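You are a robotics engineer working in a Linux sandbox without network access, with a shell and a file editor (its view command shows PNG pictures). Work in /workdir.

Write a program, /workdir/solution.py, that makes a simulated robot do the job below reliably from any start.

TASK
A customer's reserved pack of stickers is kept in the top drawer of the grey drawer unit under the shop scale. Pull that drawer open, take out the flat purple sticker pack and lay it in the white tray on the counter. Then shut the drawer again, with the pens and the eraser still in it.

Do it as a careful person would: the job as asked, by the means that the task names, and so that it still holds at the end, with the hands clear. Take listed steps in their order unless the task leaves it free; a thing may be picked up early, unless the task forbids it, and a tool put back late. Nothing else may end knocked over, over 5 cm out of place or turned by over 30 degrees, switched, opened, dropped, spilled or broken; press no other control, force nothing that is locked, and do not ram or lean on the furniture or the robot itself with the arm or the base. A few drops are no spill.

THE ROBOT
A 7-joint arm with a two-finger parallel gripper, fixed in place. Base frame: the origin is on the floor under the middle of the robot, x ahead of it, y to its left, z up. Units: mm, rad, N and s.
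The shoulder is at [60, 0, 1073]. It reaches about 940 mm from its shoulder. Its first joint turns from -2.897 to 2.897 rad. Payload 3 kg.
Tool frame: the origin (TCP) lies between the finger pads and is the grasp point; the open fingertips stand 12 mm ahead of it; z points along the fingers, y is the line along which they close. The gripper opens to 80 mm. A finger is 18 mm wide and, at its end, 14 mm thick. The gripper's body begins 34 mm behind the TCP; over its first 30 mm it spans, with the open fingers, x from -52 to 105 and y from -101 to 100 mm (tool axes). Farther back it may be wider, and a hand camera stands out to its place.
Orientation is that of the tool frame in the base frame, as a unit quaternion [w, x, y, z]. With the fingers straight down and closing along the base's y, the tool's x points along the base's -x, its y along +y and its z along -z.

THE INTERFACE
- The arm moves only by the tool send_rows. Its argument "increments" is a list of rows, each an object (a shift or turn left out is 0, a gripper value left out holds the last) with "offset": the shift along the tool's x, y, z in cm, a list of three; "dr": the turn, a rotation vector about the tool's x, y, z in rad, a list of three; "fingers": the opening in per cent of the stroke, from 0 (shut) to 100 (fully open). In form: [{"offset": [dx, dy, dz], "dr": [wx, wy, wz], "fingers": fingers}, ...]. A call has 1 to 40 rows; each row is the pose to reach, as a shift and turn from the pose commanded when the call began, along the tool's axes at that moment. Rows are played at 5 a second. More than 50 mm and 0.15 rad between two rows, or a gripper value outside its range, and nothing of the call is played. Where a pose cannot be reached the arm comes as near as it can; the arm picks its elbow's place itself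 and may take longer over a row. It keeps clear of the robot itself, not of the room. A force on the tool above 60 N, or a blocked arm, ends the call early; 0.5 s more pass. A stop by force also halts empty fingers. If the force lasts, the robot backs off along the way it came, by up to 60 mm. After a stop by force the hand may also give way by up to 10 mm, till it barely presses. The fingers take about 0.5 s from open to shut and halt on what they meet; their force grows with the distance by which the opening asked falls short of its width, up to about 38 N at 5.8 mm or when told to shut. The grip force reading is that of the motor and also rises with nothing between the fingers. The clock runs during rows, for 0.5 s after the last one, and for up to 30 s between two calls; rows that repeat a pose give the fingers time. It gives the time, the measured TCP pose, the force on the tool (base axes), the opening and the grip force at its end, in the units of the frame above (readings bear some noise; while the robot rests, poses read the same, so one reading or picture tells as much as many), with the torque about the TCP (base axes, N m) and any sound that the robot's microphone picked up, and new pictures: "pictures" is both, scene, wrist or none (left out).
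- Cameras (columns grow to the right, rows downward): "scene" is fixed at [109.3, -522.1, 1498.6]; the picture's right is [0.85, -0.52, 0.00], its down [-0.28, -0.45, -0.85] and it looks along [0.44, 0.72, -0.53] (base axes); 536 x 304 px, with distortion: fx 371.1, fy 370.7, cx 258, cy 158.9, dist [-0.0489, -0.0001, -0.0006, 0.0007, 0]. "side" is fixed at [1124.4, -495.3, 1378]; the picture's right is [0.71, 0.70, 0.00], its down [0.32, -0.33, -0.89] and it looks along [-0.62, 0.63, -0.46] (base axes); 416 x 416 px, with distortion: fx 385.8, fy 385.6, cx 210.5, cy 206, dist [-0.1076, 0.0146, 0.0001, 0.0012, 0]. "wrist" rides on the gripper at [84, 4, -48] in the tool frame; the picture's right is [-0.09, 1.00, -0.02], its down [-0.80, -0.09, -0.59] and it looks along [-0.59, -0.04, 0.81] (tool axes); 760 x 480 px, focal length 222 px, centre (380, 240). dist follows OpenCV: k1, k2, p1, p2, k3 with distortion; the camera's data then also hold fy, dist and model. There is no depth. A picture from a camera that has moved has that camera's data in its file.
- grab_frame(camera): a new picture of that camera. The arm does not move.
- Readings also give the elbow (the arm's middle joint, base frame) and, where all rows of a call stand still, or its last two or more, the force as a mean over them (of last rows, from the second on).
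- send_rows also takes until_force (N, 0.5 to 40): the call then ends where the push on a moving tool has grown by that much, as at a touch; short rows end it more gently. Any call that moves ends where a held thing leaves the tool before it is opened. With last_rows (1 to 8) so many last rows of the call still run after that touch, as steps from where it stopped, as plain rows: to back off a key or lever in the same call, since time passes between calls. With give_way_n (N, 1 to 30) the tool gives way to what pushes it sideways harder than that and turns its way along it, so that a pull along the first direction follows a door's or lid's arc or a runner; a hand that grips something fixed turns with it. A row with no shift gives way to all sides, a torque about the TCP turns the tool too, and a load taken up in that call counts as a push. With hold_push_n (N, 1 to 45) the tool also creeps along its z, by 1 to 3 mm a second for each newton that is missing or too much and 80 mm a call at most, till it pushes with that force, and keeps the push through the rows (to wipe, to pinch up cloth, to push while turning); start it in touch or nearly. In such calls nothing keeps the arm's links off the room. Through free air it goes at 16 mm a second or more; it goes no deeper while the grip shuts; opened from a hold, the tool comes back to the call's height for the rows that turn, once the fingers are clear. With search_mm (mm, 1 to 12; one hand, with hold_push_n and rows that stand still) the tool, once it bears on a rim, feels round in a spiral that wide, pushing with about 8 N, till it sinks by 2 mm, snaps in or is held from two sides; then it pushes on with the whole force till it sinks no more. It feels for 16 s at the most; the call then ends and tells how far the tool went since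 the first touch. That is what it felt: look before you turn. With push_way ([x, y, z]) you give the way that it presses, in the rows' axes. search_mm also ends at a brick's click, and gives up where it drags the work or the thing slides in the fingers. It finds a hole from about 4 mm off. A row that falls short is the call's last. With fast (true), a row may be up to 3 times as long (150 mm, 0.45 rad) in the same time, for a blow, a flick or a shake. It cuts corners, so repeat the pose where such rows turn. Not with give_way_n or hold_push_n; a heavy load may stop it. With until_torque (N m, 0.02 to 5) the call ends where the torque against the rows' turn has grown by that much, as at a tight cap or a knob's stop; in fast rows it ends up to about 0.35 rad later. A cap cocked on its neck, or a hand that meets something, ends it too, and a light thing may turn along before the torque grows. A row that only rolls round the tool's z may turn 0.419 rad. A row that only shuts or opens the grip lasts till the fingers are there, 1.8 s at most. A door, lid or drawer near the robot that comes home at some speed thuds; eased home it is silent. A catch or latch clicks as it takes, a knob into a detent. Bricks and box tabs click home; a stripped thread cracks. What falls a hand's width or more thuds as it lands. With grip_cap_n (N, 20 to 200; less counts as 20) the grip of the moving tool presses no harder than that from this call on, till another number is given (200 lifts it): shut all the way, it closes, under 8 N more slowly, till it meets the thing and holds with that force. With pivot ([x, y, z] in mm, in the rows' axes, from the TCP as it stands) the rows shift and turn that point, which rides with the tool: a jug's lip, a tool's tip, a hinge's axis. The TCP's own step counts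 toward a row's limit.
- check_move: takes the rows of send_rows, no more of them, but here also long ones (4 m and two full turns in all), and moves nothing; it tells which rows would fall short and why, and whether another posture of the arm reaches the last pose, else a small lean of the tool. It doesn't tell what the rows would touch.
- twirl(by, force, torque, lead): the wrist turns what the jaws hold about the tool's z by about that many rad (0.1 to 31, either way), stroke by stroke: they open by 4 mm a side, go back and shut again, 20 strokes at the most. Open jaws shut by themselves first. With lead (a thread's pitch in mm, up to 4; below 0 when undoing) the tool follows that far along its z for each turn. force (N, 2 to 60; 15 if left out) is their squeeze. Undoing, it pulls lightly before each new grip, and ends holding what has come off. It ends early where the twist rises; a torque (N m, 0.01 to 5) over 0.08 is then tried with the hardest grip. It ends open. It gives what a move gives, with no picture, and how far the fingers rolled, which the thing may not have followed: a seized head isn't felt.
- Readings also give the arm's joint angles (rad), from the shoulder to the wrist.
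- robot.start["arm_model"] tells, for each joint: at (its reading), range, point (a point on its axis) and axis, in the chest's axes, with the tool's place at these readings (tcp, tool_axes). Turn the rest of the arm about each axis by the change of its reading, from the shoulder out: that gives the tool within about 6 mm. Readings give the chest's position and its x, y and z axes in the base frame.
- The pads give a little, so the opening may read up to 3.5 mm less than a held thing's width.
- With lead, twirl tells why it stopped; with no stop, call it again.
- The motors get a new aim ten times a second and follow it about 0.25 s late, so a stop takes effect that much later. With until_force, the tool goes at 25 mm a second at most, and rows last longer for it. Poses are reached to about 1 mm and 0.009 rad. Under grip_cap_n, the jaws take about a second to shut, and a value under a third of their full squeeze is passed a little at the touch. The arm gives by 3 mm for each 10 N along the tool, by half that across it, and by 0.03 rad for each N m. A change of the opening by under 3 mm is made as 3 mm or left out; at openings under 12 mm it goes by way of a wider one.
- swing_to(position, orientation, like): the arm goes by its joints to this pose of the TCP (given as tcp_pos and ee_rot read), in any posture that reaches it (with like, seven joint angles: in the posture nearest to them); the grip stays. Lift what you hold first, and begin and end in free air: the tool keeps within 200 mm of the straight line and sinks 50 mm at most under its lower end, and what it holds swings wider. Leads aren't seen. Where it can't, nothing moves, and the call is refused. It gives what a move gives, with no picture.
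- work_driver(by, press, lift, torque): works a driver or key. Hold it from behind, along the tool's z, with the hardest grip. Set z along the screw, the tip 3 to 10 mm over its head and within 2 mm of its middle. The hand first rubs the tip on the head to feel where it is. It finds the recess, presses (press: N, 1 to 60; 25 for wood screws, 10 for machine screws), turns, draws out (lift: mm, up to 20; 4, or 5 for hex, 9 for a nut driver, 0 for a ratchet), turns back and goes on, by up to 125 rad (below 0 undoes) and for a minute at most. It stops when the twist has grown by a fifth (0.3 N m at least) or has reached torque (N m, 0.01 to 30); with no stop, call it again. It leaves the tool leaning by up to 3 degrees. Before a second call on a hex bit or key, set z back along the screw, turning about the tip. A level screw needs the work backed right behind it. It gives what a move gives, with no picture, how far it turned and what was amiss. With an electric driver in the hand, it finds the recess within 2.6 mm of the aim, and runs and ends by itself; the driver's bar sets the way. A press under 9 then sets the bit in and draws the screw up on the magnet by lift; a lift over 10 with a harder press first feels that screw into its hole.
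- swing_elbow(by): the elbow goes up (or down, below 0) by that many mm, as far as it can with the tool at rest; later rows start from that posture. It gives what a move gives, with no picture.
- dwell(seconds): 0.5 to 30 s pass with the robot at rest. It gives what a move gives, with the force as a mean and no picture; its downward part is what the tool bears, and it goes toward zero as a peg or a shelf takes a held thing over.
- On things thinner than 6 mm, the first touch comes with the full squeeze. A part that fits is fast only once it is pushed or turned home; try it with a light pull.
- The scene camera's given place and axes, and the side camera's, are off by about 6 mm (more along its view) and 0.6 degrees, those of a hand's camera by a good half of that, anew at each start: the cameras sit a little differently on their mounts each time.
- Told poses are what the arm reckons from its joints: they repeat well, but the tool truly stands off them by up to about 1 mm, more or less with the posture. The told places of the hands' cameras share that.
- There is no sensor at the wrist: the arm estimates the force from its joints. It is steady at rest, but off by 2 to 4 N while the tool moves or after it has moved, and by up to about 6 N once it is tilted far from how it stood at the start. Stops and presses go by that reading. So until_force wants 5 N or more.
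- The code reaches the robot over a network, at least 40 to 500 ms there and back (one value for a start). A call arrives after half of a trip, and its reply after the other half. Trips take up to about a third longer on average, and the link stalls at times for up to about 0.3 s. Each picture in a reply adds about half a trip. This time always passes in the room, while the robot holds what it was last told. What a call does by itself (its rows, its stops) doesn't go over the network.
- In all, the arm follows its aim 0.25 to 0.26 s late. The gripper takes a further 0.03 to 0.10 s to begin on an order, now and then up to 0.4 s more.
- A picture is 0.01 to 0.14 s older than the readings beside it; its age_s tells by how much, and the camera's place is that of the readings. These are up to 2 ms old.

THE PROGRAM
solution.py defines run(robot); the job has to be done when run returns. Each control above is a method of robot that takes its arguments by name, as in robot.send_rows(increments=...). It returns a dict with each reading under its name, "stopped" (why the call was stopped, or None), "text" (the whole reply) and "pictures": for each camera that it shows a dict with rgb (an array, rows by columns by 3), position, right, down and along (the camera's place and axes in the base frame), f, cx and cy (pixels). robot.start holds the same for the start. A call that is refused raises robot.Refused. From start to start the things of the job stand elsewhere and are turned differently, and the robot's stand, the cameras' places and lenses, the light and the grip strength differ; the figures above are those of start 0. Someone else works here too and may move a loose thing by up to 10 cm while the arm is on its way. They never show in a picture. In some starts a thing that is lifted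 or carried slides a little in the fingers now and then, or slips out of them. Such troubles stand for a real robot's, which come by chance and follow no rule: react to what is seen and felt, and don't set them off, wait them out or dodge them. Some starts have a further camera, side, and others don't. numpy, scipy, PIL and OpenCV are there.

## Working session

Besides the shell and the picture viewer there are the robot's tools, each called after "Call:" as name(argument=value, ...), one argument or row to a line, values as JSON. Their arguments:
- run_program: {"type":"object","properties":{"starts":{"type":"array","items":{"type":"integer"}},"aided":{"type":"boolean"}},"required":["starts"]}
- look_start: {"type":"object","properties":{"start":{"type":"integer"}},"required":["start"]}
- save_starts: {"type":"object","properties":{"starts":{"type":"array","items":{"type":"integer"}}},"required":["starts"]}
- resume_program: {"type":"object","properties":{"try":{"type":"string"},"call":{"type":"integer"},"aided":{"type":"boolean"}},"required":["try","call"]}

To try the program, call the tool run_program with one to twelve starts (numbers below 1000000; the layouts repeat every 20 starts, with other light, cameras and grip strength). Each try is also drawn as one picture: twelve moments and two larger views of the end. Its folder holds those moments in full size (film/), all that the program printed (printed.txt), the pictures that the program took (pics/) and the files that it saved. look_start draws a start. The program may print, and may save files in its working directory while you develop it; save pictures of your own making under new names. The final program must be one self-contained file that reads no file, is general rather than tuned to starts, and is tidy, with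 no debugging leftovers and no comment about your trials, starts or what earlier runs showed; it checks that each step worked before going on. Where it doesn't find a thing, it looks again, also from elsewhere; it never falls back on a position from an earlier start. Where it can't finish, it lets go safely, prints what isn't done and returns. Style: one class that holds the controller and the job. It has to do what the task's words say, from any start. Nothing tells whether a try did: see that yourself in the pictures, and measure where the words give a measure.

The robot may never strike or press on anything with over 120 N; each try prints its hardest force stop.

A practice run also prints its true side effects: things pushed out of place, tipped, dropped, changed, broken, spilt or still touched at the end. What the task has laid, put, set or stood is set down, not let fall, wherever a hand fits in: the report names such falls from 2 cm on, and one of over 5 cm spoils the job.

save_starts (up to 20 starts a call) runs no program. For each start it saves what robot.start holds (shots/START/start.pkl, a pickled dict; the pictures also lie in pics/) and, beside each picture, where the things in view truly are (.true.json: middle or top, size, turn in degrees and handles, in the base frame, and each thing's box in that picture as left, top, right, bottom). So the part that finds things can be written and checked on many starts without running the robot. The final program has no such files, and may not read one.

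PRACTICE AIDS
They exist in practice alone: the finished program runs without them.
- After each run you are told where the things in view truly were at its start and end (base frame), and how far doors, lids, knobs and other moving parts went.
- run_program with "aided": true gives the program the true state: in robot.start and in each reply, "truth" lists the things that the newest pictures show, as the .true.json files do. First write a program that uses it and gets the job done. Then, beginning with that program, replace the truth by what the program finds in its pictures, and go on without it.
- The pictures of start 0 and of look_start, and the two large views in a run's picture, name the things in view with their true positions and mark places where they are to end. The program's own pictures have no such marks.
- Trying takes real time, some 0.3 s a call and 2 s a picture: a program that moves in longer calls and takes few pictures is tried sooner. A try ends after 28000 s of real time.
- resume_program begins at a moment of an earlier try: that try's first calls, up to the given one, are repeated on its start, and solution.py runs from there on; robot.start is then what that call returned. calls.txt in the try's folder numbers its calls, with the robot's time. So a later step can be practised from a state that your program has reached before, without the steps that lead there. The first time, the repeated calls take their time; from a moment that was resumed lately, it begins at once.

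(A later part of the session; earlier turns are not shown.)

```bash
cd /workdir && wc -l core.py && sed -n 1,420p core.py
```

```text
1195 core.py
"""Open the top drawer, move the sticker pack to the white tray, and shut the drawer.

Lengths are in mm, angles in rad, forces in N. A "spot" is [x, y, z, heading] in the base
frame. The "unit frame" has its origin in the middle of the top handle when that drawer is
shut; its axes point out of the unit, along its front, and up.
"""

import itertools

import cv2
import numpy as np
from scipy.spatial.transform import Rotation

UP = np.array([0.0, 0.0, 1.0])
DISC = cv2.getStructuringElement(cv2.MORPH_ELLIPSE, (11, 11))

# The robot. Boxes are (low corner, high corner).
FINGERTIP = 12.0
PAD_FACE, PAD_DEPTH, PAD_END = 9.0, 9.5, 8.5   # the black pads, as the hand camera sees them
WRIST_BACK, WRIST_ASIDE = 207.0, 88.0          # from the TCP to the wrist's centre
WRIST_NEAR, WRIST_FAR = 245.0, 703.0           # its comfortable distance from the shoulder
TWIST_LOW, TWIST_HIGH = -1.65, 3.2             # the hand's heading less its bearing
STAND_PLATE = ((-208, -138, 680), (155, 218, 742))
ROBOT_FOOT = ((-95, -95, 742), (60, 95, 890))
CAMERA_MAST = ((-195, 140, 742), (-135, 200, 1700))

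# The drawer unit and the counter, in the unit frame.
BAR_THICK, GLINT_HEIGHT = 12.0, 3.0
PANEL_OUT, PANEL_IN, PANEL_HALF, PANEL_TOP = -38.0, -56.0, 298.0, 69.0
BOX_FRONT, BOX_HALF, BOX_TOP, BOX_FLOOR = -69.0, 250.0, 42.0, -36.0
COUNTER_EDGE, COUNTER_UNDER, COUNTER_TOP = -7.0, 70.0, 104.0
FIRST_PULL, FULL_PULL = 445.0, 468.0
HANDLE_HEIGHTS = np.arange(730.0, 871.0, 5.0)  # where a counter's top handle is sought

# The loose things.
PACK_HALF, PACK_THICK = np.array([80.0, 30.0]), 14.0
TRAY_HALF, TRAY_FLOOR_HALF, TRAY_RIM = np.array([150.0, 113.0]), np.array([142.0, 105.0]), 18.0

STAND_OFF = 45.0     # from a hold on the drawer to free air
HOVER = 130.0        # height of the TCP over the pack's bed for a close look
HANDLE_VIEWS = ((100, 0, 330), (170, 40, 240), (220, 20, 150), (140, 90, 300),    # out, aside, up
                (200, -70, 200), (190, 130, 170), (250, -130, 160), (170, -140, 270))


def rotation(vector):
    return Rotation.from_rotvec(vector).as_matrix()


def rotvec(matrix):
    return Rotation.from_matrix(matrix).as_rotvec()


def length(vector):
    return np.linalg.norm(vector, axis=-1)


def level(heading):
    """The level unit vector with that heading."""
    return np.stack([np.cos(heading), np.sin(heading), np.zeros_like(heading)], axis=-1)


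def heading_of(vector):
    return np.arctan2(vector[..., 1], vector[..., 0])


def downward(heading, tilt=0.0):
    """Tool axes with the fingers down and leaning to the heading, where the camera looks."""
    ahead, tilt = level(heading), np.asarray(tilt)[..., None]
    y = np.cross(UP, ahead)
    z = ahead * np.sin(tilt) - UP * np.cos(tilt)
    return np.stack([np.cross(y, z), y, z], axis=-1)


def grid(*axes):
    return np.stack(np.meshgrid(*axes, indexing="ij"), axis=-1).reshape(-1, len(axes)) * 1.0


def ticks(low, high, step):
    return np.linspace(low, high, int(np.ceil(abs(high - low) / step)) + 1)


def rings(half, offsets, step):
    """Points along the sides of a rectangle, once for each offset outward."""
    long, wide = [ticks(8 - size, size - 8, step) for size in half]
    points = []
    for a, b in np.add.outer(offsets, half):
        points += [grid(long * min(1, a / half[0]), [-b, b]),
                   grid([-a, a], wide * min(1, b / half[1]))]
    return np.vstack(points)


def box_edges(low, high, step=22.0):
    """Points along the edges of a box."""
    points = grid(*[ticks(a, b, step) for a, b in zip(low, high)])
    return points[(np.isclose(points, low) | np.isclose(points, high)).sum(axis=1) >= 2]


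def box_gap(points, boxes):
    """Each point's distance to the nearest box, below zero inside one."""
    gap = np.full(points.shape[:-1], np.inf)
    for low, high in boxes:
        beyond = np.maximum(np.asarray(low) - points, points - np.asarray(high))
        gap = np.minimum(gap, length(np.maximum(beyond, 0)) + np.minimum(beyond.max(-1), 0))
    return gap


def laid_out(spots, points):
    """Where points of a flat pattern come to lie at each spot."""
    ahead = level(spots[:, 3])[:, None]
    return spots[:, None, :3] + points[:, :1] * ahead + points[:, 1:] * np.cross(UP, ahead)


def seen_from(spot, points):
    """Points in the level axes of a spot."""
    ahead = level(spot[3])
    return (points - spot[:3]) @ np.column_stack([ahead, np.cross(UP, ahead)])


def around(spot, step=10):
    """Spots at every heading within a hand's width of a spot."""
    shifts, turns = ticks(-130, 130, step), 120 // step
    return spot + grid(shifts, shifts, [0], np.arange(-turns, turns) * np.pi / 2 / turns)


def pack_rings(offsets):
    """Rings round the pack's two purple parts: the sheet of stickers and the header card."""
    return np.vstack([rings((54, 24.5), offsets, 5) - (18, 0),
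                      rings((17.5, 30), offsets, 5) + (62.5, 0)])


# A pattern: (picture layer, points where it is high, their partners where it is low, contrast).
BAR = ("glint", grid(np.r_[-96:0:8, 8:97:8], [0]), grid(np.r_[-104:-140:-3, 137:101:-3], [0]), 0.9)
PACK_ROUGH = ("purple", rings(PACK_HALF, [-16], 24), rings(PACK_HALF, [12], 24), 0.1)
PACK = ("purple", pack_rings([-2.5, -4.5]), pack_rings([2.5, 4.5]), 0.06)
TRAY_ROUGH = ("light", rings(TRAY_HALF, [-20, -45], 40), rings(TRAY_HALF, [14, 22], 40), 0.2)
TRAY = ("light", rings(TRAY_HALF, [-4, -8, -16, -30], 16),
        rings(TRAY_HALF, [4, 7, 10, 16], 16), 0.15)
RIM = ("glint", rings(TRAY_HALF, [-1], 10), rings(TRAY_HALF, [-22], 10), 0.05)


class StickerJob:
    """The robot's controller and the job."""

    def __init__(self, robot):
        self.robot = robot
        self.random = np.random.default_rng(0)
        model = robot.start["arm_model"]
        chest = np.array(robot.start["chest position"])
        self.joint_zero = np.array(model["at"])
        self.joint_low, self.joint_high = np.array(model["range"]).T
        self.joint_points = np.array(model["point"]) + chest
        self.joint_axes = np.array(model["axis"]) / length(np.array(model["axis"]))[:, None]
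        self.tcp_zero = np.array(model["tcp"]) + chest
        self.tool_zero = np.array(model["tool_axes"]).T
        self.shoulder = self.joint_points[0]
        self.read(robot.start)

        self.lens = (robot.start["pictures"]["wrist"]["position"] - self.tcp) @ self.tool
        self.lens_readings = []
        self.hand = np.vstack([box_edges((-24, -101, -130), (24, 101, -34)),
                               box_edges((-56, -22, -90), (-34, 22, -42)),
                               box_edges(self.lens + (0, -22, -30), self.lens + (22, 22, 12))])

        self.home = None        # origin of the unit frame
        self.axes = None        # its axes, as rows
        self.opening = 0.0      # how far the drawer stands out
        self.tray = None        # spot of the tray's rim
        self.holding = None     # "drawer", "pack" or None
        self.decoys = []        # where a close look did not show the pack after all
        self.misses = []        # spots of the grasps that have failed since the last good one

    # ------------------------------------------------------------------ the arm's model

    def forward(self, joints):
        """TCPs, tool axes, joint points and joint axes for many sets of joint angles."""
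        turn = np.tile(np.eye(3), (len(joints), 1, 1))
        shift = np.zeros((len(joints), 3))
        points, axes = [], []
        for point, axis, angle in zip(self.joint_points, self.joint_axes,
                                      (joints - self.joint_zero).T):
            points.append(turn @ point + shift)
            axes.append(turn @ axis)
            turn = turn @ rotation(np.outer(angle, axis))
            shift = points[-1] - turn @ point
        return (turn @ self.tcp_zero + shift, turn @ self.tool_zero,
                np.stack(points, axis=1), np.stack(axes, axis=1))

    def inverse(self, tcp, tool, joints, steps=8, ease=0):
        """Bend postures to a pose, easing off the joint limits for the first steps.

        Gives the postures and which of them reach the pose.
        """
        for step in range(steps):
            now, turned, points, axes = self.forward(joints)
            miss = np.hstack([(tcp - now) / 300, rotvec(tool @ turned.mT)])[..., None]
            jacobian = np.dstack([np.cross(axes, now[:, None] - points) / 300, axes]).mT
            back = jacobian.mT @ np.linalg.inv(jacobian @ jacobian.mT + 1e-3 * np.eye(6))
            wish = (np.exp((self.joint_low - joints) / 0.25)
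                    - np.exp((joints - self.joint_high) / 0.25))[..., None] * 0.2 * (step < ease)
            change = (wish + back @ (miss - jacobian @ wish))[..., 0]
            change /= np.maximum(1, np.abs(change).max(axis=1, keepdims=True) / 0.3)
            joints = np.clip(joints + change, self.joint_low, self.joint_high)
        return joints, length(miss[..., 0]) < 0.005

    def slack(self, joints):
        """How far each joint is from its nearer limit."""
        return np.minimum(joints - self.joint_low, self.joint_high - joints)

    def postures(self, tcp, tool):
        """Elbow-up postures that reach a pose, the most comfortable first."""
        bearing = heading_of(tcp - WRIST_BACK * tool[:, 2] - self.shoulder)
        seeds = [[bearing - 0.7 * lean, 0.3, lean, 2.0, roll, 1.0, twist] for lean, roll, twist
                 in itertools.product((-0.6, -0.3, 0, 0.3, 0.6), (-2, 0, 2), (-2.6, -0.8, 1.0))]
        joints, reached = self.inverse(tcp, tool, np.array(seeds), steps=36, ease=26)
        joints = joints[reached & (np.abs(joints[:, 2]) < 1.2) & (joints[:, 3] > 0.55)]
        strain = np.exp(-self.slack(joints) / 0.2).sum(axis=1) + 0.5 * joints[:, 2] ** 2
        return joints[np.argsort(strain + (joints[:, 5] < 0.1))]

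    def attitude(self):
        """The heading and tilt of the downward hand."""
        ahead = np.cross(self.tool[:, 1], UP)
        return heading_of(ahead), np.arcsin(self.tool[:, 2] @ ahead)

    def twist(self, tcp, heading):
        """A downward hand's heading less its bearing, within the turn that the wrist has."""
        low = (TWIST_LOW + TWIST_HIGH) / 2 - np.pi
        return (heading - heading_of(tcp - self.shoulder) - low) % (2 * np.pi) + low

    def within_reach(self, tcp, heading, tilt, rise):
        """Which downward poses are comfortable, also when lifted by rise."""
        z = downward(heading, tilt)[..., 2]
        twist = self.twist(tcp, heading)
        good = (twist > TWIST_LOW) & (twist < TWIST_HIGH)
        for height in (0, rise):
            span = tcp + height * UP - WRIST_BACK * z - self.shoulder
            along = (span * z).sum(axis=-1)
            wrist = np.hypot(length(np.cross(span, z)) - WRIST_ASIDE, along)
            good &= (wrist > WRIST_NEAR) & (wrist < WRIST_FAR)
        return good

    # ------------------------------------------------------------------ the room's model

    def to_unit(self, points):
        return (points - self.home) @ self.axes.T

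    def from_unit(self, points):
        return self.home + np.asarray(points) @ self.axes

    def furniture(self):
        """The counter and the drawer, as boxes in the unit frame."""
        opening, front = self.opening, self.opening + PANEL_IN
        return [((-700, -1600, COUNTER_UNDER), (COUNTER_EDGE, 1600, COUNTER_TOP + TRAY_RIM)),
                ((-700, -1600, -900), (8, 1600, -100)),
                ((-700, -1600, -900), (8, -PANEL_HALF - 20, COUNTER_UNDER)),
                ((opening + PANEL_OUT, -102, -6), (opening + 6, 102, 6)),
                ((front, -PANEL_HALF, -72), (opening + PANEL_OUT, PANEL_HALF, PANEL_TOP)),
                ((opening + BOX_FRONT, -BOX_HALF, -60), (front, BOX_HALF, BOX_TOP)),
                ((-700, BOX_HALF, -60), (front, PANEL_HALF, BOX_TOP)),
                ((-700, -PANEL_HALF, -60), (front, -BOX_HALF, BOX_TOP)),
                ((-700, -BOX_HALF, -60), (front, BOX_HALF, BOX_FLOOR + 16))]

    def hand_gap(self, tcp, tool):
        """The least distance from the hand's body to the furniture, for many poses."""
        points = self.to_unit(tcp[:, None] + self.hand @ tool.mT)
        return box_gap(points, self.furniture()).min(axis=1)

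    def arm_gaps(self, joints):
        """The arm's least distances to the robot itself and to the room, for many postures."""
        tcp, tool, points, axes = self.forward(joints)
        elbow, wrist, forearm = points[:, 3], points[:, 5], axes[:, 4]
        balls = [(points[:, 2] - 120 * axes[:, 2], 65), (elbow - 55 * axes[:, 3], 65),
                 (elbow + 55 * axes[:, 3], 65), (wrist - 270 * forearm, 65),
                 (wrist - 130 * forearm + 65 * axes[:, 5], 50), (wrist + 75 * axes[:, 5], 55),
                 (wrist, 55)] + [(tcp - back * tool[..., 2], 50) for back in (140, 190, 240)]
        fingers = np.vstack([grid([-9, 9], [-1, 1], [z]) * (1, self.width / 2 + out, 1)
                             for out, z in ((0, FINGERTIP), (14, FINGERTIP), (0, -10), (26, -20))])
        skin = tcp[:, None] + np.vstack([self.hand, fingers]) @ tool.mT
        body = np.hstack([np.stack([centre for centre, _ in balls], axis=1), skin])
        radius = np.r_[[size for _, size in balls], np.zeros(skin.shape[1])]

        outer = body[:, 4:] - self.shoulder
        column = np.hypot(length(outer[..., :2]), np.maximum(outer[..., 2], 0)) - 80
        trunk = np.minimum(column, length(outer) - 135) - radius[4:]
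        stand = box_gap(body, (STAND_PLATE, ROBOT_FOOT, CAMERA_MAST)) - radius
        if self.home is None:
            room = body[..., 2] - (HANDLE_HEIGHTS[-1] + 150)
        else:
            goods = [((-700, -1600, 0), (-60, 1600, 220)), ((-700, -1600, 0), (-390, 1600, 540))]
            room = box_gap(self.to_unit(body), self.furniture() + goods)
        return np.minimum(trunk.min(axis=1), stand.min(axis=1)), (room - radius).min(axis=1)

    def climb(self, score, best, spread, rounds=12, tries=150):
        """Improve a guess by ever smaller random steps; gives it and its score."""
        for number in range(rounds):
            guesses = best + self.random.normal(size=(tries, len(best))) * spread * 0.75 ** number
            guesses[0] = best
            scores = score(guesses)
            best = guesses[scores.argmax()]
        return best, scores.max()

    def route(self, goal):
        """Postures that lead to the goal clear of everything, or None."""
        ends = np.array([self.joints, goal])
        need = min(35.0, np.min(self.arm_gaps(ends)) - 4)
        share = np.linspace(0, 1, 15)[1:, None]

        def corners(vias):
            vias = np.clip(vias.reshape(-1, 2, 7), self.joint_low + 0.08, self.joint_high - 0.08)
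            both = np.broadcast_to(ends, vias.shape)
            return np.hstack([both[:, :1], vias, both[:, 1:]])

        def shortfall(vias):
            path = corners(vias)
            dense = path[:, :-1, None] + np.diff(path, axis=1)[:, :, None] * share
            gap = np.minimum(*self.arm_gaps(dense.reshape(-1, 7)))
            return np.maximum(need - gap, 0).reshape(len(path), -1)

        def merit(vias):
            way = length(np.diff(corners(vias), axis=1) * (2, 2, 2, 2, 1, 1, 0.5)).sum(axis=1)
            return -way - 0.2 * shortfall(vias).sum(axis=1)

        vias = np.linspace(*ends, 4)[1:3].ravel()
        if not shortfall(vias).any():
            return [goal]
        for spread in (0.25, 0.4, 0.6):
            vias, _ = self.climb(merit, vias, spread, rounds=6, tries=30)
            if shortfall(vias).max() < 2:
                return list(corners(vias)[0, 1:])
        return None

    # ------------------------------------------------------------------ moving

    def read(self, reply):
        """Keep a reply's readings; tells whether the call was stopped early."""
        self.tcp = np.array(reply["tcp_pos"])
        self.tool = Rotation.from_quat(np.roll(reply["ee_rot"], -1)).as_matrix()
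        self.joints = np.array(reply["joint angles"])
        self.width = reply["width"]
        return bool(reply["stopped"])

    def follow(self, poses, width=None, **options):
        """Play poses as rows; tells whether a call was stopped early."""
        grip = {} if width is None else {"fingers": width / 0.8}
        for first in range(0, len(poses), 40):
            rows = [{"offset": ((tcp - self.tcp) @ self.tool / 10).tolist(),
                     "dr": rotvec(self.tool.T @ tool).tolist(), **grip}
                    for tcp, tool in poses[first:first + 40]]
            if self.read(self.robot.send_rows(increments=rows, **options)):
                return True
        return False

    def glide(self, tcp, tool=None, step=5.0, **options):
        """Move in a straight line; tells whether the move was stopped early."""
        turn = rotvec((self.tool if tool is None else tool) @ self.tool.T)
        count = int(max(length(tcp - self.tcp) / step, length(turn) / 0.1)) + 1
        return self.follow([(self.tcp + (tcp - self.tcp) * part, rotation(turn * part) @ self.tool)
                            for part in np.arange(1, count + 1) / count], **options)

    def set_fingers(self, width, **options):
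        self.follow([(self.tcp, self.tool)] * 3, width, **options)

    def swing(self, goal):
        """Go straight in joint space, in pieces short enough for the tool to keep its line."""
        tcps, tools, _, _ = self.forward(np.linspace(self.joints, goal, 9))
        bow = length(tcps - np.linspace(tcps[0], tcps[-1], 9)).max()
        if bow > 80 or tcps[:, 2].min() < min(tcps[0, 2], tcps[-1, 2]) - 20:
            return self.swing((self.joints + goal) / 2) and self.swing(goal)
        orientation = np.roll(Rotation.from_matrix(tools[-1]).as_quat(), 1)
        try:
            stopped = self.read(self.robot.swing_to(
                position=tcps[-1].tolist(), orientation=orientation.tolist(), like=goal.tolist()))
        except self.robot.Refused:
            return False
        if stopped:
            raise RuntimeError("the arm met something on its way")
        return length(self.tcp - tcps[-1]) < 8 and np.abs(self.joints - goal).max() < 0.5

    def travel(self, postures):
        """Go through free air to the first of the postures that can be reached."""
        if len(postures):
            for goal in postures[np.minimum(*self.arm_gaps(postures)) > 8][:4]:
                route = self.route(goal)
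                if route and all(self.swing(corner) for corner in route):
                    return True
        return False

    def rise_to(self, height):
        """Lift the tool to a height, drawing it in where the arm is stretched."""
        if self.tcp[2] < height - 2:
            span = (self.tcp - self.shoulder) * (1, 1, 0)
            inward = span * min(0.0, 740 / length(span) - 1)
            self.glide(np.r_[self.tcp[:2], height] + inward, step=20)

    # ------------------------------------------------------------------ seeing

    def snap(self):
        """A hand-camera picture as layers of logarithms, blank where the hand hides the room."""
        shot = dict(self.robot.grab_frame(camera="wrist")["pictures"]["wrist"])
        shot.update(tcp=self.tcp, tool=self.tool,
                    axes=np.array([shot["right"], shot["down"], shot["along"]]))
        rgb = shot["rgb"].astype(np.float32)
        shot["light"] = np.log(cv2.GaussianBlur(rgb.mean(axis=2), (0, 0), 0.8) + 8)
        if self.width > 75:
            self.calibrate(shot)
        red, green, blue = np.log(cv2.GaussianBlur(rgb, (0, 0), 1.2) + 5).transpose(2, 0, 1)
        shot["purple"] = blue - (red + green) / 2
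        shot["red"] = red - green
        shot["glint"] = cv2.morphologyEx(shot["light"], cv2.MORPH_TOPHAT, DISC)

        rays = self.rays(shot, np.dstack(np.indices(rgb.shape[:2])[::-1])) @ self.tool
        beside = self.lens + rays * self.lens[0] / np.maximum(-rays[..., :1], 1e-3)
        outside = np.abs(beside[..., 1]) - self.width / 2
        hidden = (beside[..., 2] < -25) | (
            (beside[..., 2] < 19) & (outside > -8) & (outside < 32 - 0.6 * beside[..., 2]))
        if self.holding == "pack":
            below = self.lens + rays * (5 - self.lens[2]) / np.maximum(rays[..., 2:], 1e-3)
            hidden |= np.abs(below[..., 1]) < PACK_HALF[1] + 10
        for layer in ("light", "purple", "red", "glint"):
            shot[layer][hidden] = np.nan
        return shot
```

```bash
cd /workdir && sed -n 420,830p core.py
```

```text
        return shot

    def calibrate(self, shot):
        """Correct the camera's place on the hand by where it sees the edges of the open pads."""
        seam = self.width / 2 + PAD_DEPTH
        edges = np.vstack([np.vstack([grid([PAD_FACE], [seam + out], ticks(-3, 6, 1.5)),
                                      grid([PAD_FACE], seam - ticks(2, 8, 1.5), [PAD_END + out])])
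                           for out in (0.3, 0.7, 1.5, 2.5, -0.3, -0.7, -1.5, -2.5)])
        edges = np.stack([edges, edges * (1, -1, 1)], axis=1).reshape(-1, 3)

        def contrast(shifts):
            points = self.tcp + (edges - shifts[:, None]) @ self.tool.T
            bright, dark = np.hsplit(self.sample(shot, "light", points), 2)
            return np.nan_to_num(np.tanh(bright - dark)).mean(axis=1)

        shifts = grid(ticks(-14, 14, 2), ticks(-14, 14, 2), ticks(-30, 30, 2))
        shifts = shifts @ shot["axes"] @ self.tool
        shift, score = self.climb(contrast, shifts[contrast(shifts).argmax()], 1.0)
        if score > 0.42:
            self.lens_readings.append(self.lens + shift)
            self.lens = np.median(self.lens_readings, axis=0)

    def eye(self, shot):
        return shot["tcp"] + shot["tool"] @ self.lens

    @staticmethod
    def rays(shot, pixels):
        flat = (pixels - (shot["cx"], shot["cy"])) / shot["f"]
        return flat @ shot["axes"][:2] + shot["axes"][2]

    def sample(self, shot, layer, points):
        """A layer's values at rows of points in the room; NaN where they are out of sight."""
        view = ((points - self.eye(shot)) @ shot["axes"].T).astype(np.float32)
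        scale = shot["f"] / np.maximum(view[..., 2], 1)
        return cv2.remap(shot[layer], view[..., 0] * scale + shot["cx"],
                         view[..., 1] * scale + shot["cy"], cv2.INTER_LINEAR,
                         borderMode=cv2.BORDER_CONSTANT, borderValue=np.nan)

    def match(self, shots, pattern, spots, least=0.7):
        """How well a pattern fits at each spot, up to 1; least is the share to be in sight."""
        layer, high, low, contrast = pattern
        scores = []
        for first in range(0, len(spots), 8000):
            points = laid_out(spots[first:first + 8000], np.vstack([high, low]))
            steps = np.hstack([np.subtract(*np.hsplit(self.sample(shot, layer, points), 2))
                               for shot in shots])
            count = np.maximum(np.isfinite(steps).sum(axis=1), least * steps.shape[1])
            scores.append(np.nansum(np.clip(steps / contrast, -1, 1), axis=1) / count)
        return np.concatenate(scores)

    def peaks(self, shots, pattern, spots, count, least=0.7):
        """The few separate spots, among many, where a pattern fits best."""
        scores = self.match(shots, pattern, spots, least)
        found = []
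        for _ in range(count):
            found.append(spots[scores.argmax()])
            scores[length(spots[:, :3] - found[-1][:3]) < 50] = -1
        return found

    def refine(self, shots, pattern, guesses, spread, least=0.7):
        """A pattern's best spot near each guess, with its score, the best first."""
        fits = [self.climb(lambda spots: self.match(shots, pattern, spots, least), guess, spread)
                for guess in guesses]
        return sorted(fits, key=lambda fit: -fit[1])

    def look(self, eye, target, heading):
        """A list of one picture of the target from the eye's place; empty if out of reach."""
        sight = target - eye
        tool = downward(heading, np.arctan2(sight @ level(heading), -sight[2]) - 0.42)
        reached = self.travel(self.postures(eye - tool @ self.lens, tool))
        return [self.snap()] if reached else []

    def look_down(self, target, height, aside=0.0):
        """Look at a target from above, or from as near to that as the arm gets."""
        span = (target - self.shoulder) * (1, 1, 0)
        bearing = heading_of(span) + aside
        reach = np.clip(length(span) - 50, 340, 600)
        for radius in ticks(reach, 440, 55):
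            eye = self.shoulder + level(bearing) * radius
            shots = self.look(np.r_[eye[:2], target[2] + height], target, bearing)
            if shots:
                return shots
        return []

    # ------------------------------------------------------------------ finding the things

    def glints(self, shot):
        """Spots of handle bars that would explain the bright streaks of a picture."""
        mask = cv2.dilate((shot["glint"] > 0.22).astype(np.uint8), np.ones((3, 3)))
        eye, spots = self.eye(shot), [np.empty((0, 4))]
        for contour in cv2.findContours(mask, cv2.RETR_LIST, cv2.CHAIN_APPROX_NONE)[0]:
            pixels = contour[:, 0] * 1.0
            if len(pixels) < 40:
                continue
            middle = pixels.mean(axis=0)
            way = np.linalg.svd(pixels - middle, full_matrices=False)[2][0]
            run = (pixels - middle) @ way
            rays = self.rays(shot, middle + np.outer([run.min(), run.max()], way))
            if rays[:, 2].max() < -0.1:
                ends = eye + rays / rays[:, 2:] * (HANDLE_HEIGHTS - eye[2])[:, None, None]
                bar = ends[:, 1] - ends[:, 0]
                spots.append(np.c_[ends.mean(axis=1), heading_of(bar)][abs(length(bar) - 190) < 80])
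        return np.vstack(spots)

    def handles_below(self, shots, top):
        """The two clearest bars under a handle: how far each is set back, and its score."""
        out = np.cross(level(top[3]), UP)
        steps = grid(ticks(-16, 220, 3), ticks(110, 470, 3))
        spots = top - np.c_[steps[:, :1] * out + steps[:, 1:] * UP, np.zeros(len(steps))]
        scores = self.match(shots, BAR, spots)
        first = scores.argmax()
        apart = np.abs(steps - steps[first])
        second = np.where((apart[:, 0] < 20) & (apart[:, 1] > 90), scores, -1).argmax()
        return steps[[first, second], 0], scores[[first, second]]

    def top_handle(self, shots):
        """The spot of the uppermost of a stack of handles, or None."""
        seeds = np.vstack([self.glints(shot) for shot in shots])
        seeds = seeds[length(seeds[:, :3] - self.shoulder) < 1100]
        if not len(seeds):
            return None
        best, best_score = None, 0.0
        guesses = self.peaks(shots, BAR, seeds, 4)
        for spot, score in self.refine(shots, BAR, guesses, (10, 10, 8, 0.04)):
            if np.cross(level(spot[3]), UP) @ (self.shoulder - spot[:3]) < 0:
                spot[3] += np.pi
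            if score > 0.35:
                below = self.handles_below(shots, spot)[1]
                if below.mean() > 0.2 and score + below.sum() > best_score:
                    best, best_score = spot, score + below.sum()
        return best

    def place_unit(self, shots):
        """Set the unit frame by the top handle and the shut ones below; tells if they are seen."""
        handle = self.top_handle(shots)
        if handle is None:
            return False
        side = level(handle[3])
        self.axes = np.array([np.cross(side, UP), side, UP])
        self.opening = max(0.0, self.handles_below(shots, handle)[0].mean())
        self.home = handle[:3] - self.axes[0] * self.opening - UP * GLINT_HEIGHT
        return True

    def find_unit(self):
        """Look round for the stack of drawer handles; gives the pictures that show it."""
        self.rise_to(self.shoulder[2] + 120)
        first = heading_of(self.tcp - self.shoulder)
        sense = -1 if first > 0 else 1
        shots = []
        for number, turn in enumerate((0, 0.5, 1, 1.5, 2, -0.5, -1, -1.5, 0.25, 0.75, -0.25)):
            bearing = first + sense * turn
            eye = self.shoulder + level(bearing) * 330 + UP * (150 if number % 2 else 280)
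            shots += self.look(eye, eye + level(bearing) * 300 - UP * 480, bearing)
            if len(shots) >= 3 and self.place_unit(shots[-3:]):
                return shots[-3:]
        raise RuntimeError("the drawer unit was not found")

    def measure_unit(self, distant):
        """Settle the unit frame from ever nearer the top handle; gives the new pictures."""
        away = -np.sign(self.to_unit(self.shoulder)[1])
        close = []
        for out, aside, up in HANDLE_VIEWS:
            close += self.look(self.from_unit([self.opening + out, away * aside, up]),
                               self.from_unit([self.opening, 0, -37]), heading_of(-self.axes[0]))
            if len(close) < 3:
                self.place_unit(distant + close)
            elif self.place_unit(close):
                return close
        raise RuntimeError("the top handle was not seen from close by")

    def update_opening(self, shots, spread):
        """Read off the handle how far the drawer stands out; tells whether it was seen."""
        openings = ticks(max(self.opening - spread, -10), self.opening + spread, 1)
        spots = np.c_[self.from_unit(grid(openings, [0], [GLINT_HEIGHT])),
                      np.full(len(openings), heading_of(self.axes[1]))]
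        scores = self.match(shots, BAR, spots)
        seen = scores.max() > 0.35
        if seen and abs(openings[scores.argmax()] - self.opening) > 6:
            self.opening = openings[scores.argmax()]
        return seen

    def spots_over(self, outs, sides, height, step, turns):
        """Spots all over a level patch of the unit frame that the arm could get near."""
        places = grid(ticks(*outs, step), ticks(*sides, step), [height], np.arange(turns))
        spots = np.c_[self.from_unit(places[:, :3]), places[:, 3] * np.pi / turns]
        return spots[length(spots[:, :3] - self.shoulder) < 1100]

    def plan_view(self, shot):
        """A picture as if taken straight down onto the tray.

        The shade inside the rim is filled in, and the glint along the rim is widened.
        """
        height = self.eye(shot)[2] - self.home[2] - COUNTER_TOP - TRAY_RIM
        steps = np.arange(-400, 401) * 2.5
        points = self.eye(shot) + grid(steps, steps, [-height]).reshape(len(steps), len(steps), 3)
        view = dict(shot, f=float(height / 2.5), cx=400, cy=400,
                    axes=np.array([[0, 1, 0], [1, 0, 0], [0, 0, -1]]))
        for layer, operation, kernel in (("light", cv2.MORPH_CLOSE, DISC),
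                                         ("glint", cv2.MORPH_DILATE, np.ones((5, 5)))):
            flat = self.sample(shot, layer, points)
            view[layer] = cv2.morphologyEx(np.nan_to_num(flat), operation, kernel)
            view[layer][np.isnan(flat)] = np.nan
        return view

    def tray_in(self, shots):
        """Likely spots of the tray on the counter, the best first."""
        spots = self.spots_over((-400, -30), (-1100, 1100), COUNTER_TOP + TRAY_RIM, 18, 18)
        fits = []
        for view in map(self.plan_view, shots):
            guesses = self.peaks([view], TRAY_ROUGH, spots, 2)
            fits += self.refine([view], TRAY, guesses, (10, 10, 0, 0.08))[:1]
        return [spot for spot, score in sorted(fits, key=lambda fit: -fit[1]) if score > 0.55]

    def refit_tray(self, shots, guess):
        """Find the tray within a hand's width of a guess; tells whether it is there."""
        if not shots:
            return False
        views = [self.plan_view(shot) for shot in shots]
        guesses = self.peaks(views, TRAY_ROUGH, around(guess), 3)
        spot, score = self.refine(views, TRAY, guesses, (8, 8, 0, 0.06))[0]
        if score > 0.75:
            self.tray = spot
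        return score > 0.75

    def find_tray(self, shots):
        """Pick the tray out of the pictures at hand, or of new ones, and confirm it from above."""
        near = self.to_unit(self.shoulder)[1]
        for aside in (None, 0, -300, 300, -600, 600):
            if aside is not None:
                shots = self.look_down(self.from_unit([-150, near + aside, COUNTER_TOP]), 380)
            for guess in self.tray_in(shots)[:2]:
                if self.refit_tray(self.look_down(guess[:3], 320), guess):
                    return
        raise RuntimeError("the tray was not found")

    def pack_in(self, shots, spots, decoys=()):
        """The pack's likeliest spot near the given ones, heading to its header, and its score."""
        if not shots or not len(spots):
            return None, 0.0
        steps = grid(ticks(-48, 48, 3), ticks(-9, 9, 3), ticks(-0.15, 0.15, 0.05), [0, np.pi])
        guesses = []
        for rough in self.peaks(shots, PACK_ROUGH, spots, 4):
            near = np.c_[laid_out(rough[None], steps[:, :2])[0],
                         rough[3] + steps[:, 2:].sum(axis=1)]
            guesses += self.peaks(shots, PACK, near, 1)
        fits = [(spot, score - 0.08 * sum(length(spot[:3] - decoy) < 60 for decoy in decoys))
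                for spot, score in self.refine(shots, PACK, guesses, (2, 2, 0, 0.03))]
        return max(fits, key=lambda fit: fit[1])

    def pack_spots(self):
        """Spots in the drawer, and on the counter as far as the tray's far side."""
        side = self.to_unit(self.tray[:3])[1]
        sides = (-100 * np.sign(side), side + 250 * np.sign(side))
        return np.vstack([
            self.spots_over((-90, self.opening + BOX_FRONT - 25), (25 - BOX_HALF, BOX_HALF - 25),
                            BOX_FLOOR + PACK_THICK / 2, 10, 18),
            self.spots_over((-350, COUNTER_EDGE), sides, COUNTER_TOP + PACK_THICK / 2 + 2, 10, 18)])

    def find_pack(self):
        """Look for the pack, from several sides if need be; gives its spot and its picture."""
        middle = self.from_unit([(self.opening + BOX_FRONT) / 2, 0, BOX_FLOOR])
        halfway = (self.from_unit([-60, 0, COUNTER_TOP]) + self.tray[:3]) / 2
        views = [(middle, 380), (halfway, 320), (self.tray[:3], 320)]
        best, best_score = (None, []), 0.4
        for aside, (target, height) in itertools.product((0.0, -0.25, 0.25), views):
            shots = self.look_down(target, height, aside)
            if not shots:
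                continue
            self.update_opening(shots, 60)
            if not self.in_drawer(target):
                self.refit_tray(shots, self.tray)
            spot, score = self.pack_in(shots, self.pack_spots(), self.decoys)
            if score > 0.58 and self.in_drawer(spot[:3]) == self.in_drawer(target):
                return spot, shots
            if score > best_score:
                best, best_score = (spot, shots), score
        return best

    # ------------------------------------------------------------------ the drawer

    def holds(self, part):
        """Poses for holding the shut drawer by its "handle" or by the top of its "panel"."""
        out = self.axes[0]
        if part == "panel":
            return [(self.from_unit([(PANEL_OUT + PANEL_IN) / 2, side, PANEL_TOP - 6]),
                     downward(heading_of(sense * self.axes[1])))
                    for side in (0, 160, -160) for sense in (-1, 1)]
        z = -out * np.cos(0.24) - UP * np.sin(0.24)
        tool = np.column_stack([-self.axes[1], np.cross(self.axes[1], z), z])
        return [(self.from_unit([0, side, 0]) + 2 * z, tool) for side in (0, 52, -52)]

    def free_travel(self):
        """How far the drawer can come out before it nears the robot's stand."""
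        plate = self.to_unit(box_edges(*STAND_PLATE, step=5))
        ahead = plate[np.abs(plate[:, 1]) < PANEL_HALF + 22, 0]
        return min(FULL_PULL, ahead.min(initial=np.inf) - PANEL_OUT - 25)

    def plan_slide(self, part, goal):
        """The hold that takes the drawer nearest to the goal: (opening reached, pose, postures)."""
        best = (self.opening, None, None)
        best_merit = -np.inf
        need = 0.1 if goal > self.opening else 0.05    # pull only as far as is easy to undo
        for tcp, tool in self.holds(part):
            back = -STAND_OFF * tool[:, 2]
            starts = self.postures(tcp + self.axes[0] * self.opening + back, tool)
            if not len(starts):
                continue

            def bend(joints, place):
                joints, reached = self.inverse(place, tool, joints, steps=6)
                ease = np.minimum(self.slack(joints).min(axis=1), self.arm_gaps(joints)[0] / 200)
                return joints, np.where(reached & (joints[:, 3] > 0.7), ease, 0)

            joints, ease = bend(starts, tcp + self.axes[0] * self.opening + back)
            reached, comfort = np.full(len(starts), self.opening), np.zeros(len(starts))
            for opening in ticks(self.opening, goal, 15):
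                joints, ease_here = bend(joints, tcp + self.axes[0] * opening)
                ease = np.minimum(ease, ease_here)
                leaving = np.minimum(ease, bend(joints, tcp + self.axes[0] * opening + back)[1])
                reached[leaving > need] = opening
                comfort[leaving > need] = leaving[leaving > need]
            merit = (-np.abs(reached - goal) + 60 * np.minimum(comfort, 0.4)
                     - 20 * np.abs(starts[:, 2]) - 60 * (starts[:, 5] < 0.1))
            first = merit.argmax()
            if comfort[first] > 0 and merit[first] > best_merit + 3:
                order = np.argsort(-merit)
                as_far = order[reached[order] == reached[first]]
                best, best_merit = (reached[first], (tcp, tool), starts[as_far]), merit[first]
        return best

    def take_hold(self, part, pose, postures):
        """Close the fingers on the handle or the panel; tells whether it is between them."""
        tcp, tool = pose
        self.set_fingers(50)
        if not self.travel(postures):
            raise RuntimeError(f"the drawer's {part} is out of reach")
        self.holding = "drawer"
        self.glide(tcp + self.axes[0] * self.opening, tool, until_force=10)
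        self.set_fingers(0, grip_cap_n=200, give_way_n=4)
        thickness = BAR_THICK if part == "handle" else PANEL_OUT - PANEL_IN
        return abs(self.width - thickness) < 4

    def shift_drawer(self, goal, force):
        """Slide the held drawer along its runners; tells whether it was stopped on the way."""
        stopped = False
        for opening in ticks(self.opening, goal, 190)[1:]:
            before = self.tcp
            stopped = self.glide(self.tcp + self.axes[0] * (opening - self.opening),
                                 until_force=force, give_way_n=8)
            self.opening += (self.tcp - before) @ self.axes[0]
            if stopped:
                break
        return stopped

    def let_go(self):
        """Free the hand of whatever it holds and back it off."""
        if self.holding == "drawer":
            self.set_fingers(50)
            self.glide(self.tcp - STAND_OFF * self.tool[:, 2], step=10)
        self.set_fingers(80)
        if self.holding == "pack":
            self.lift_clear()
        self.holding = None

    def recheck_drawer(self):
        """Look where the drawer stands; tells whether its handle was seen."""
        for aside in (0.0, -0.2, 0.2):
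            shots = self.look_down(self.from_unit([self.opening + 40, 0, 0]), 380, aside)
            if shots and self.update_opening(shots, 150):
                return True
        return False

    def slide_drawer(self, part, goal):
        """Slide the drawer towards an opening, as far as the arm can take it by that part."""
        for _ in range(3):
            reach, pose, postures = self.plan_slide(part, goal)
            if pose is None or (abs(reach - self.opening) < 10 and reach != goal):
                return False
            held = self.take_hold(part, pose, postures)
            if held:
                if part == "handle":
                    self.home[2] += self.tcp[2] - pose[0][2]
                grip, start = self.width, self.tcp
                self.shift_drawer(max(reach, min(20.0, self.opening)), 40)
                if reach == 0:
                    self.push_home()
                held = abs(self.width - grip) < 3
                if held and reach > 0:
                    self.align_unit(self.tcp - start)
            self.let_go()
            if held:
                return True
            self.recheck_drawer()
        raise RuntimeError(f"the fingers did not keep hold of the drawer's {part}")

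    def align_unit(self, stroke):
        """Turn the unit frame to the way that the runners have led the hand."""
        if stroke @ self.axes[0] > 200:
            out = level(heading_of(stroke))
            self.axes = np.array([out, np.cross(UP, out), UP])

    def push_home(self):
        """Ease the held drawer against its stop, more firmly if it sticks short of it."""
        for force in (12, 22, 35):
            if self.shift_drawer(min(self.opening, 0) - 25, force) and self.opening < 10:
                return
        raise RuntimeError("the drawer did not go home")

    def open_drawer(self):
        self.slide_drawer("handle", min(FIRST_PULL, self.free_travel()))
        if self.opening < 170:
```

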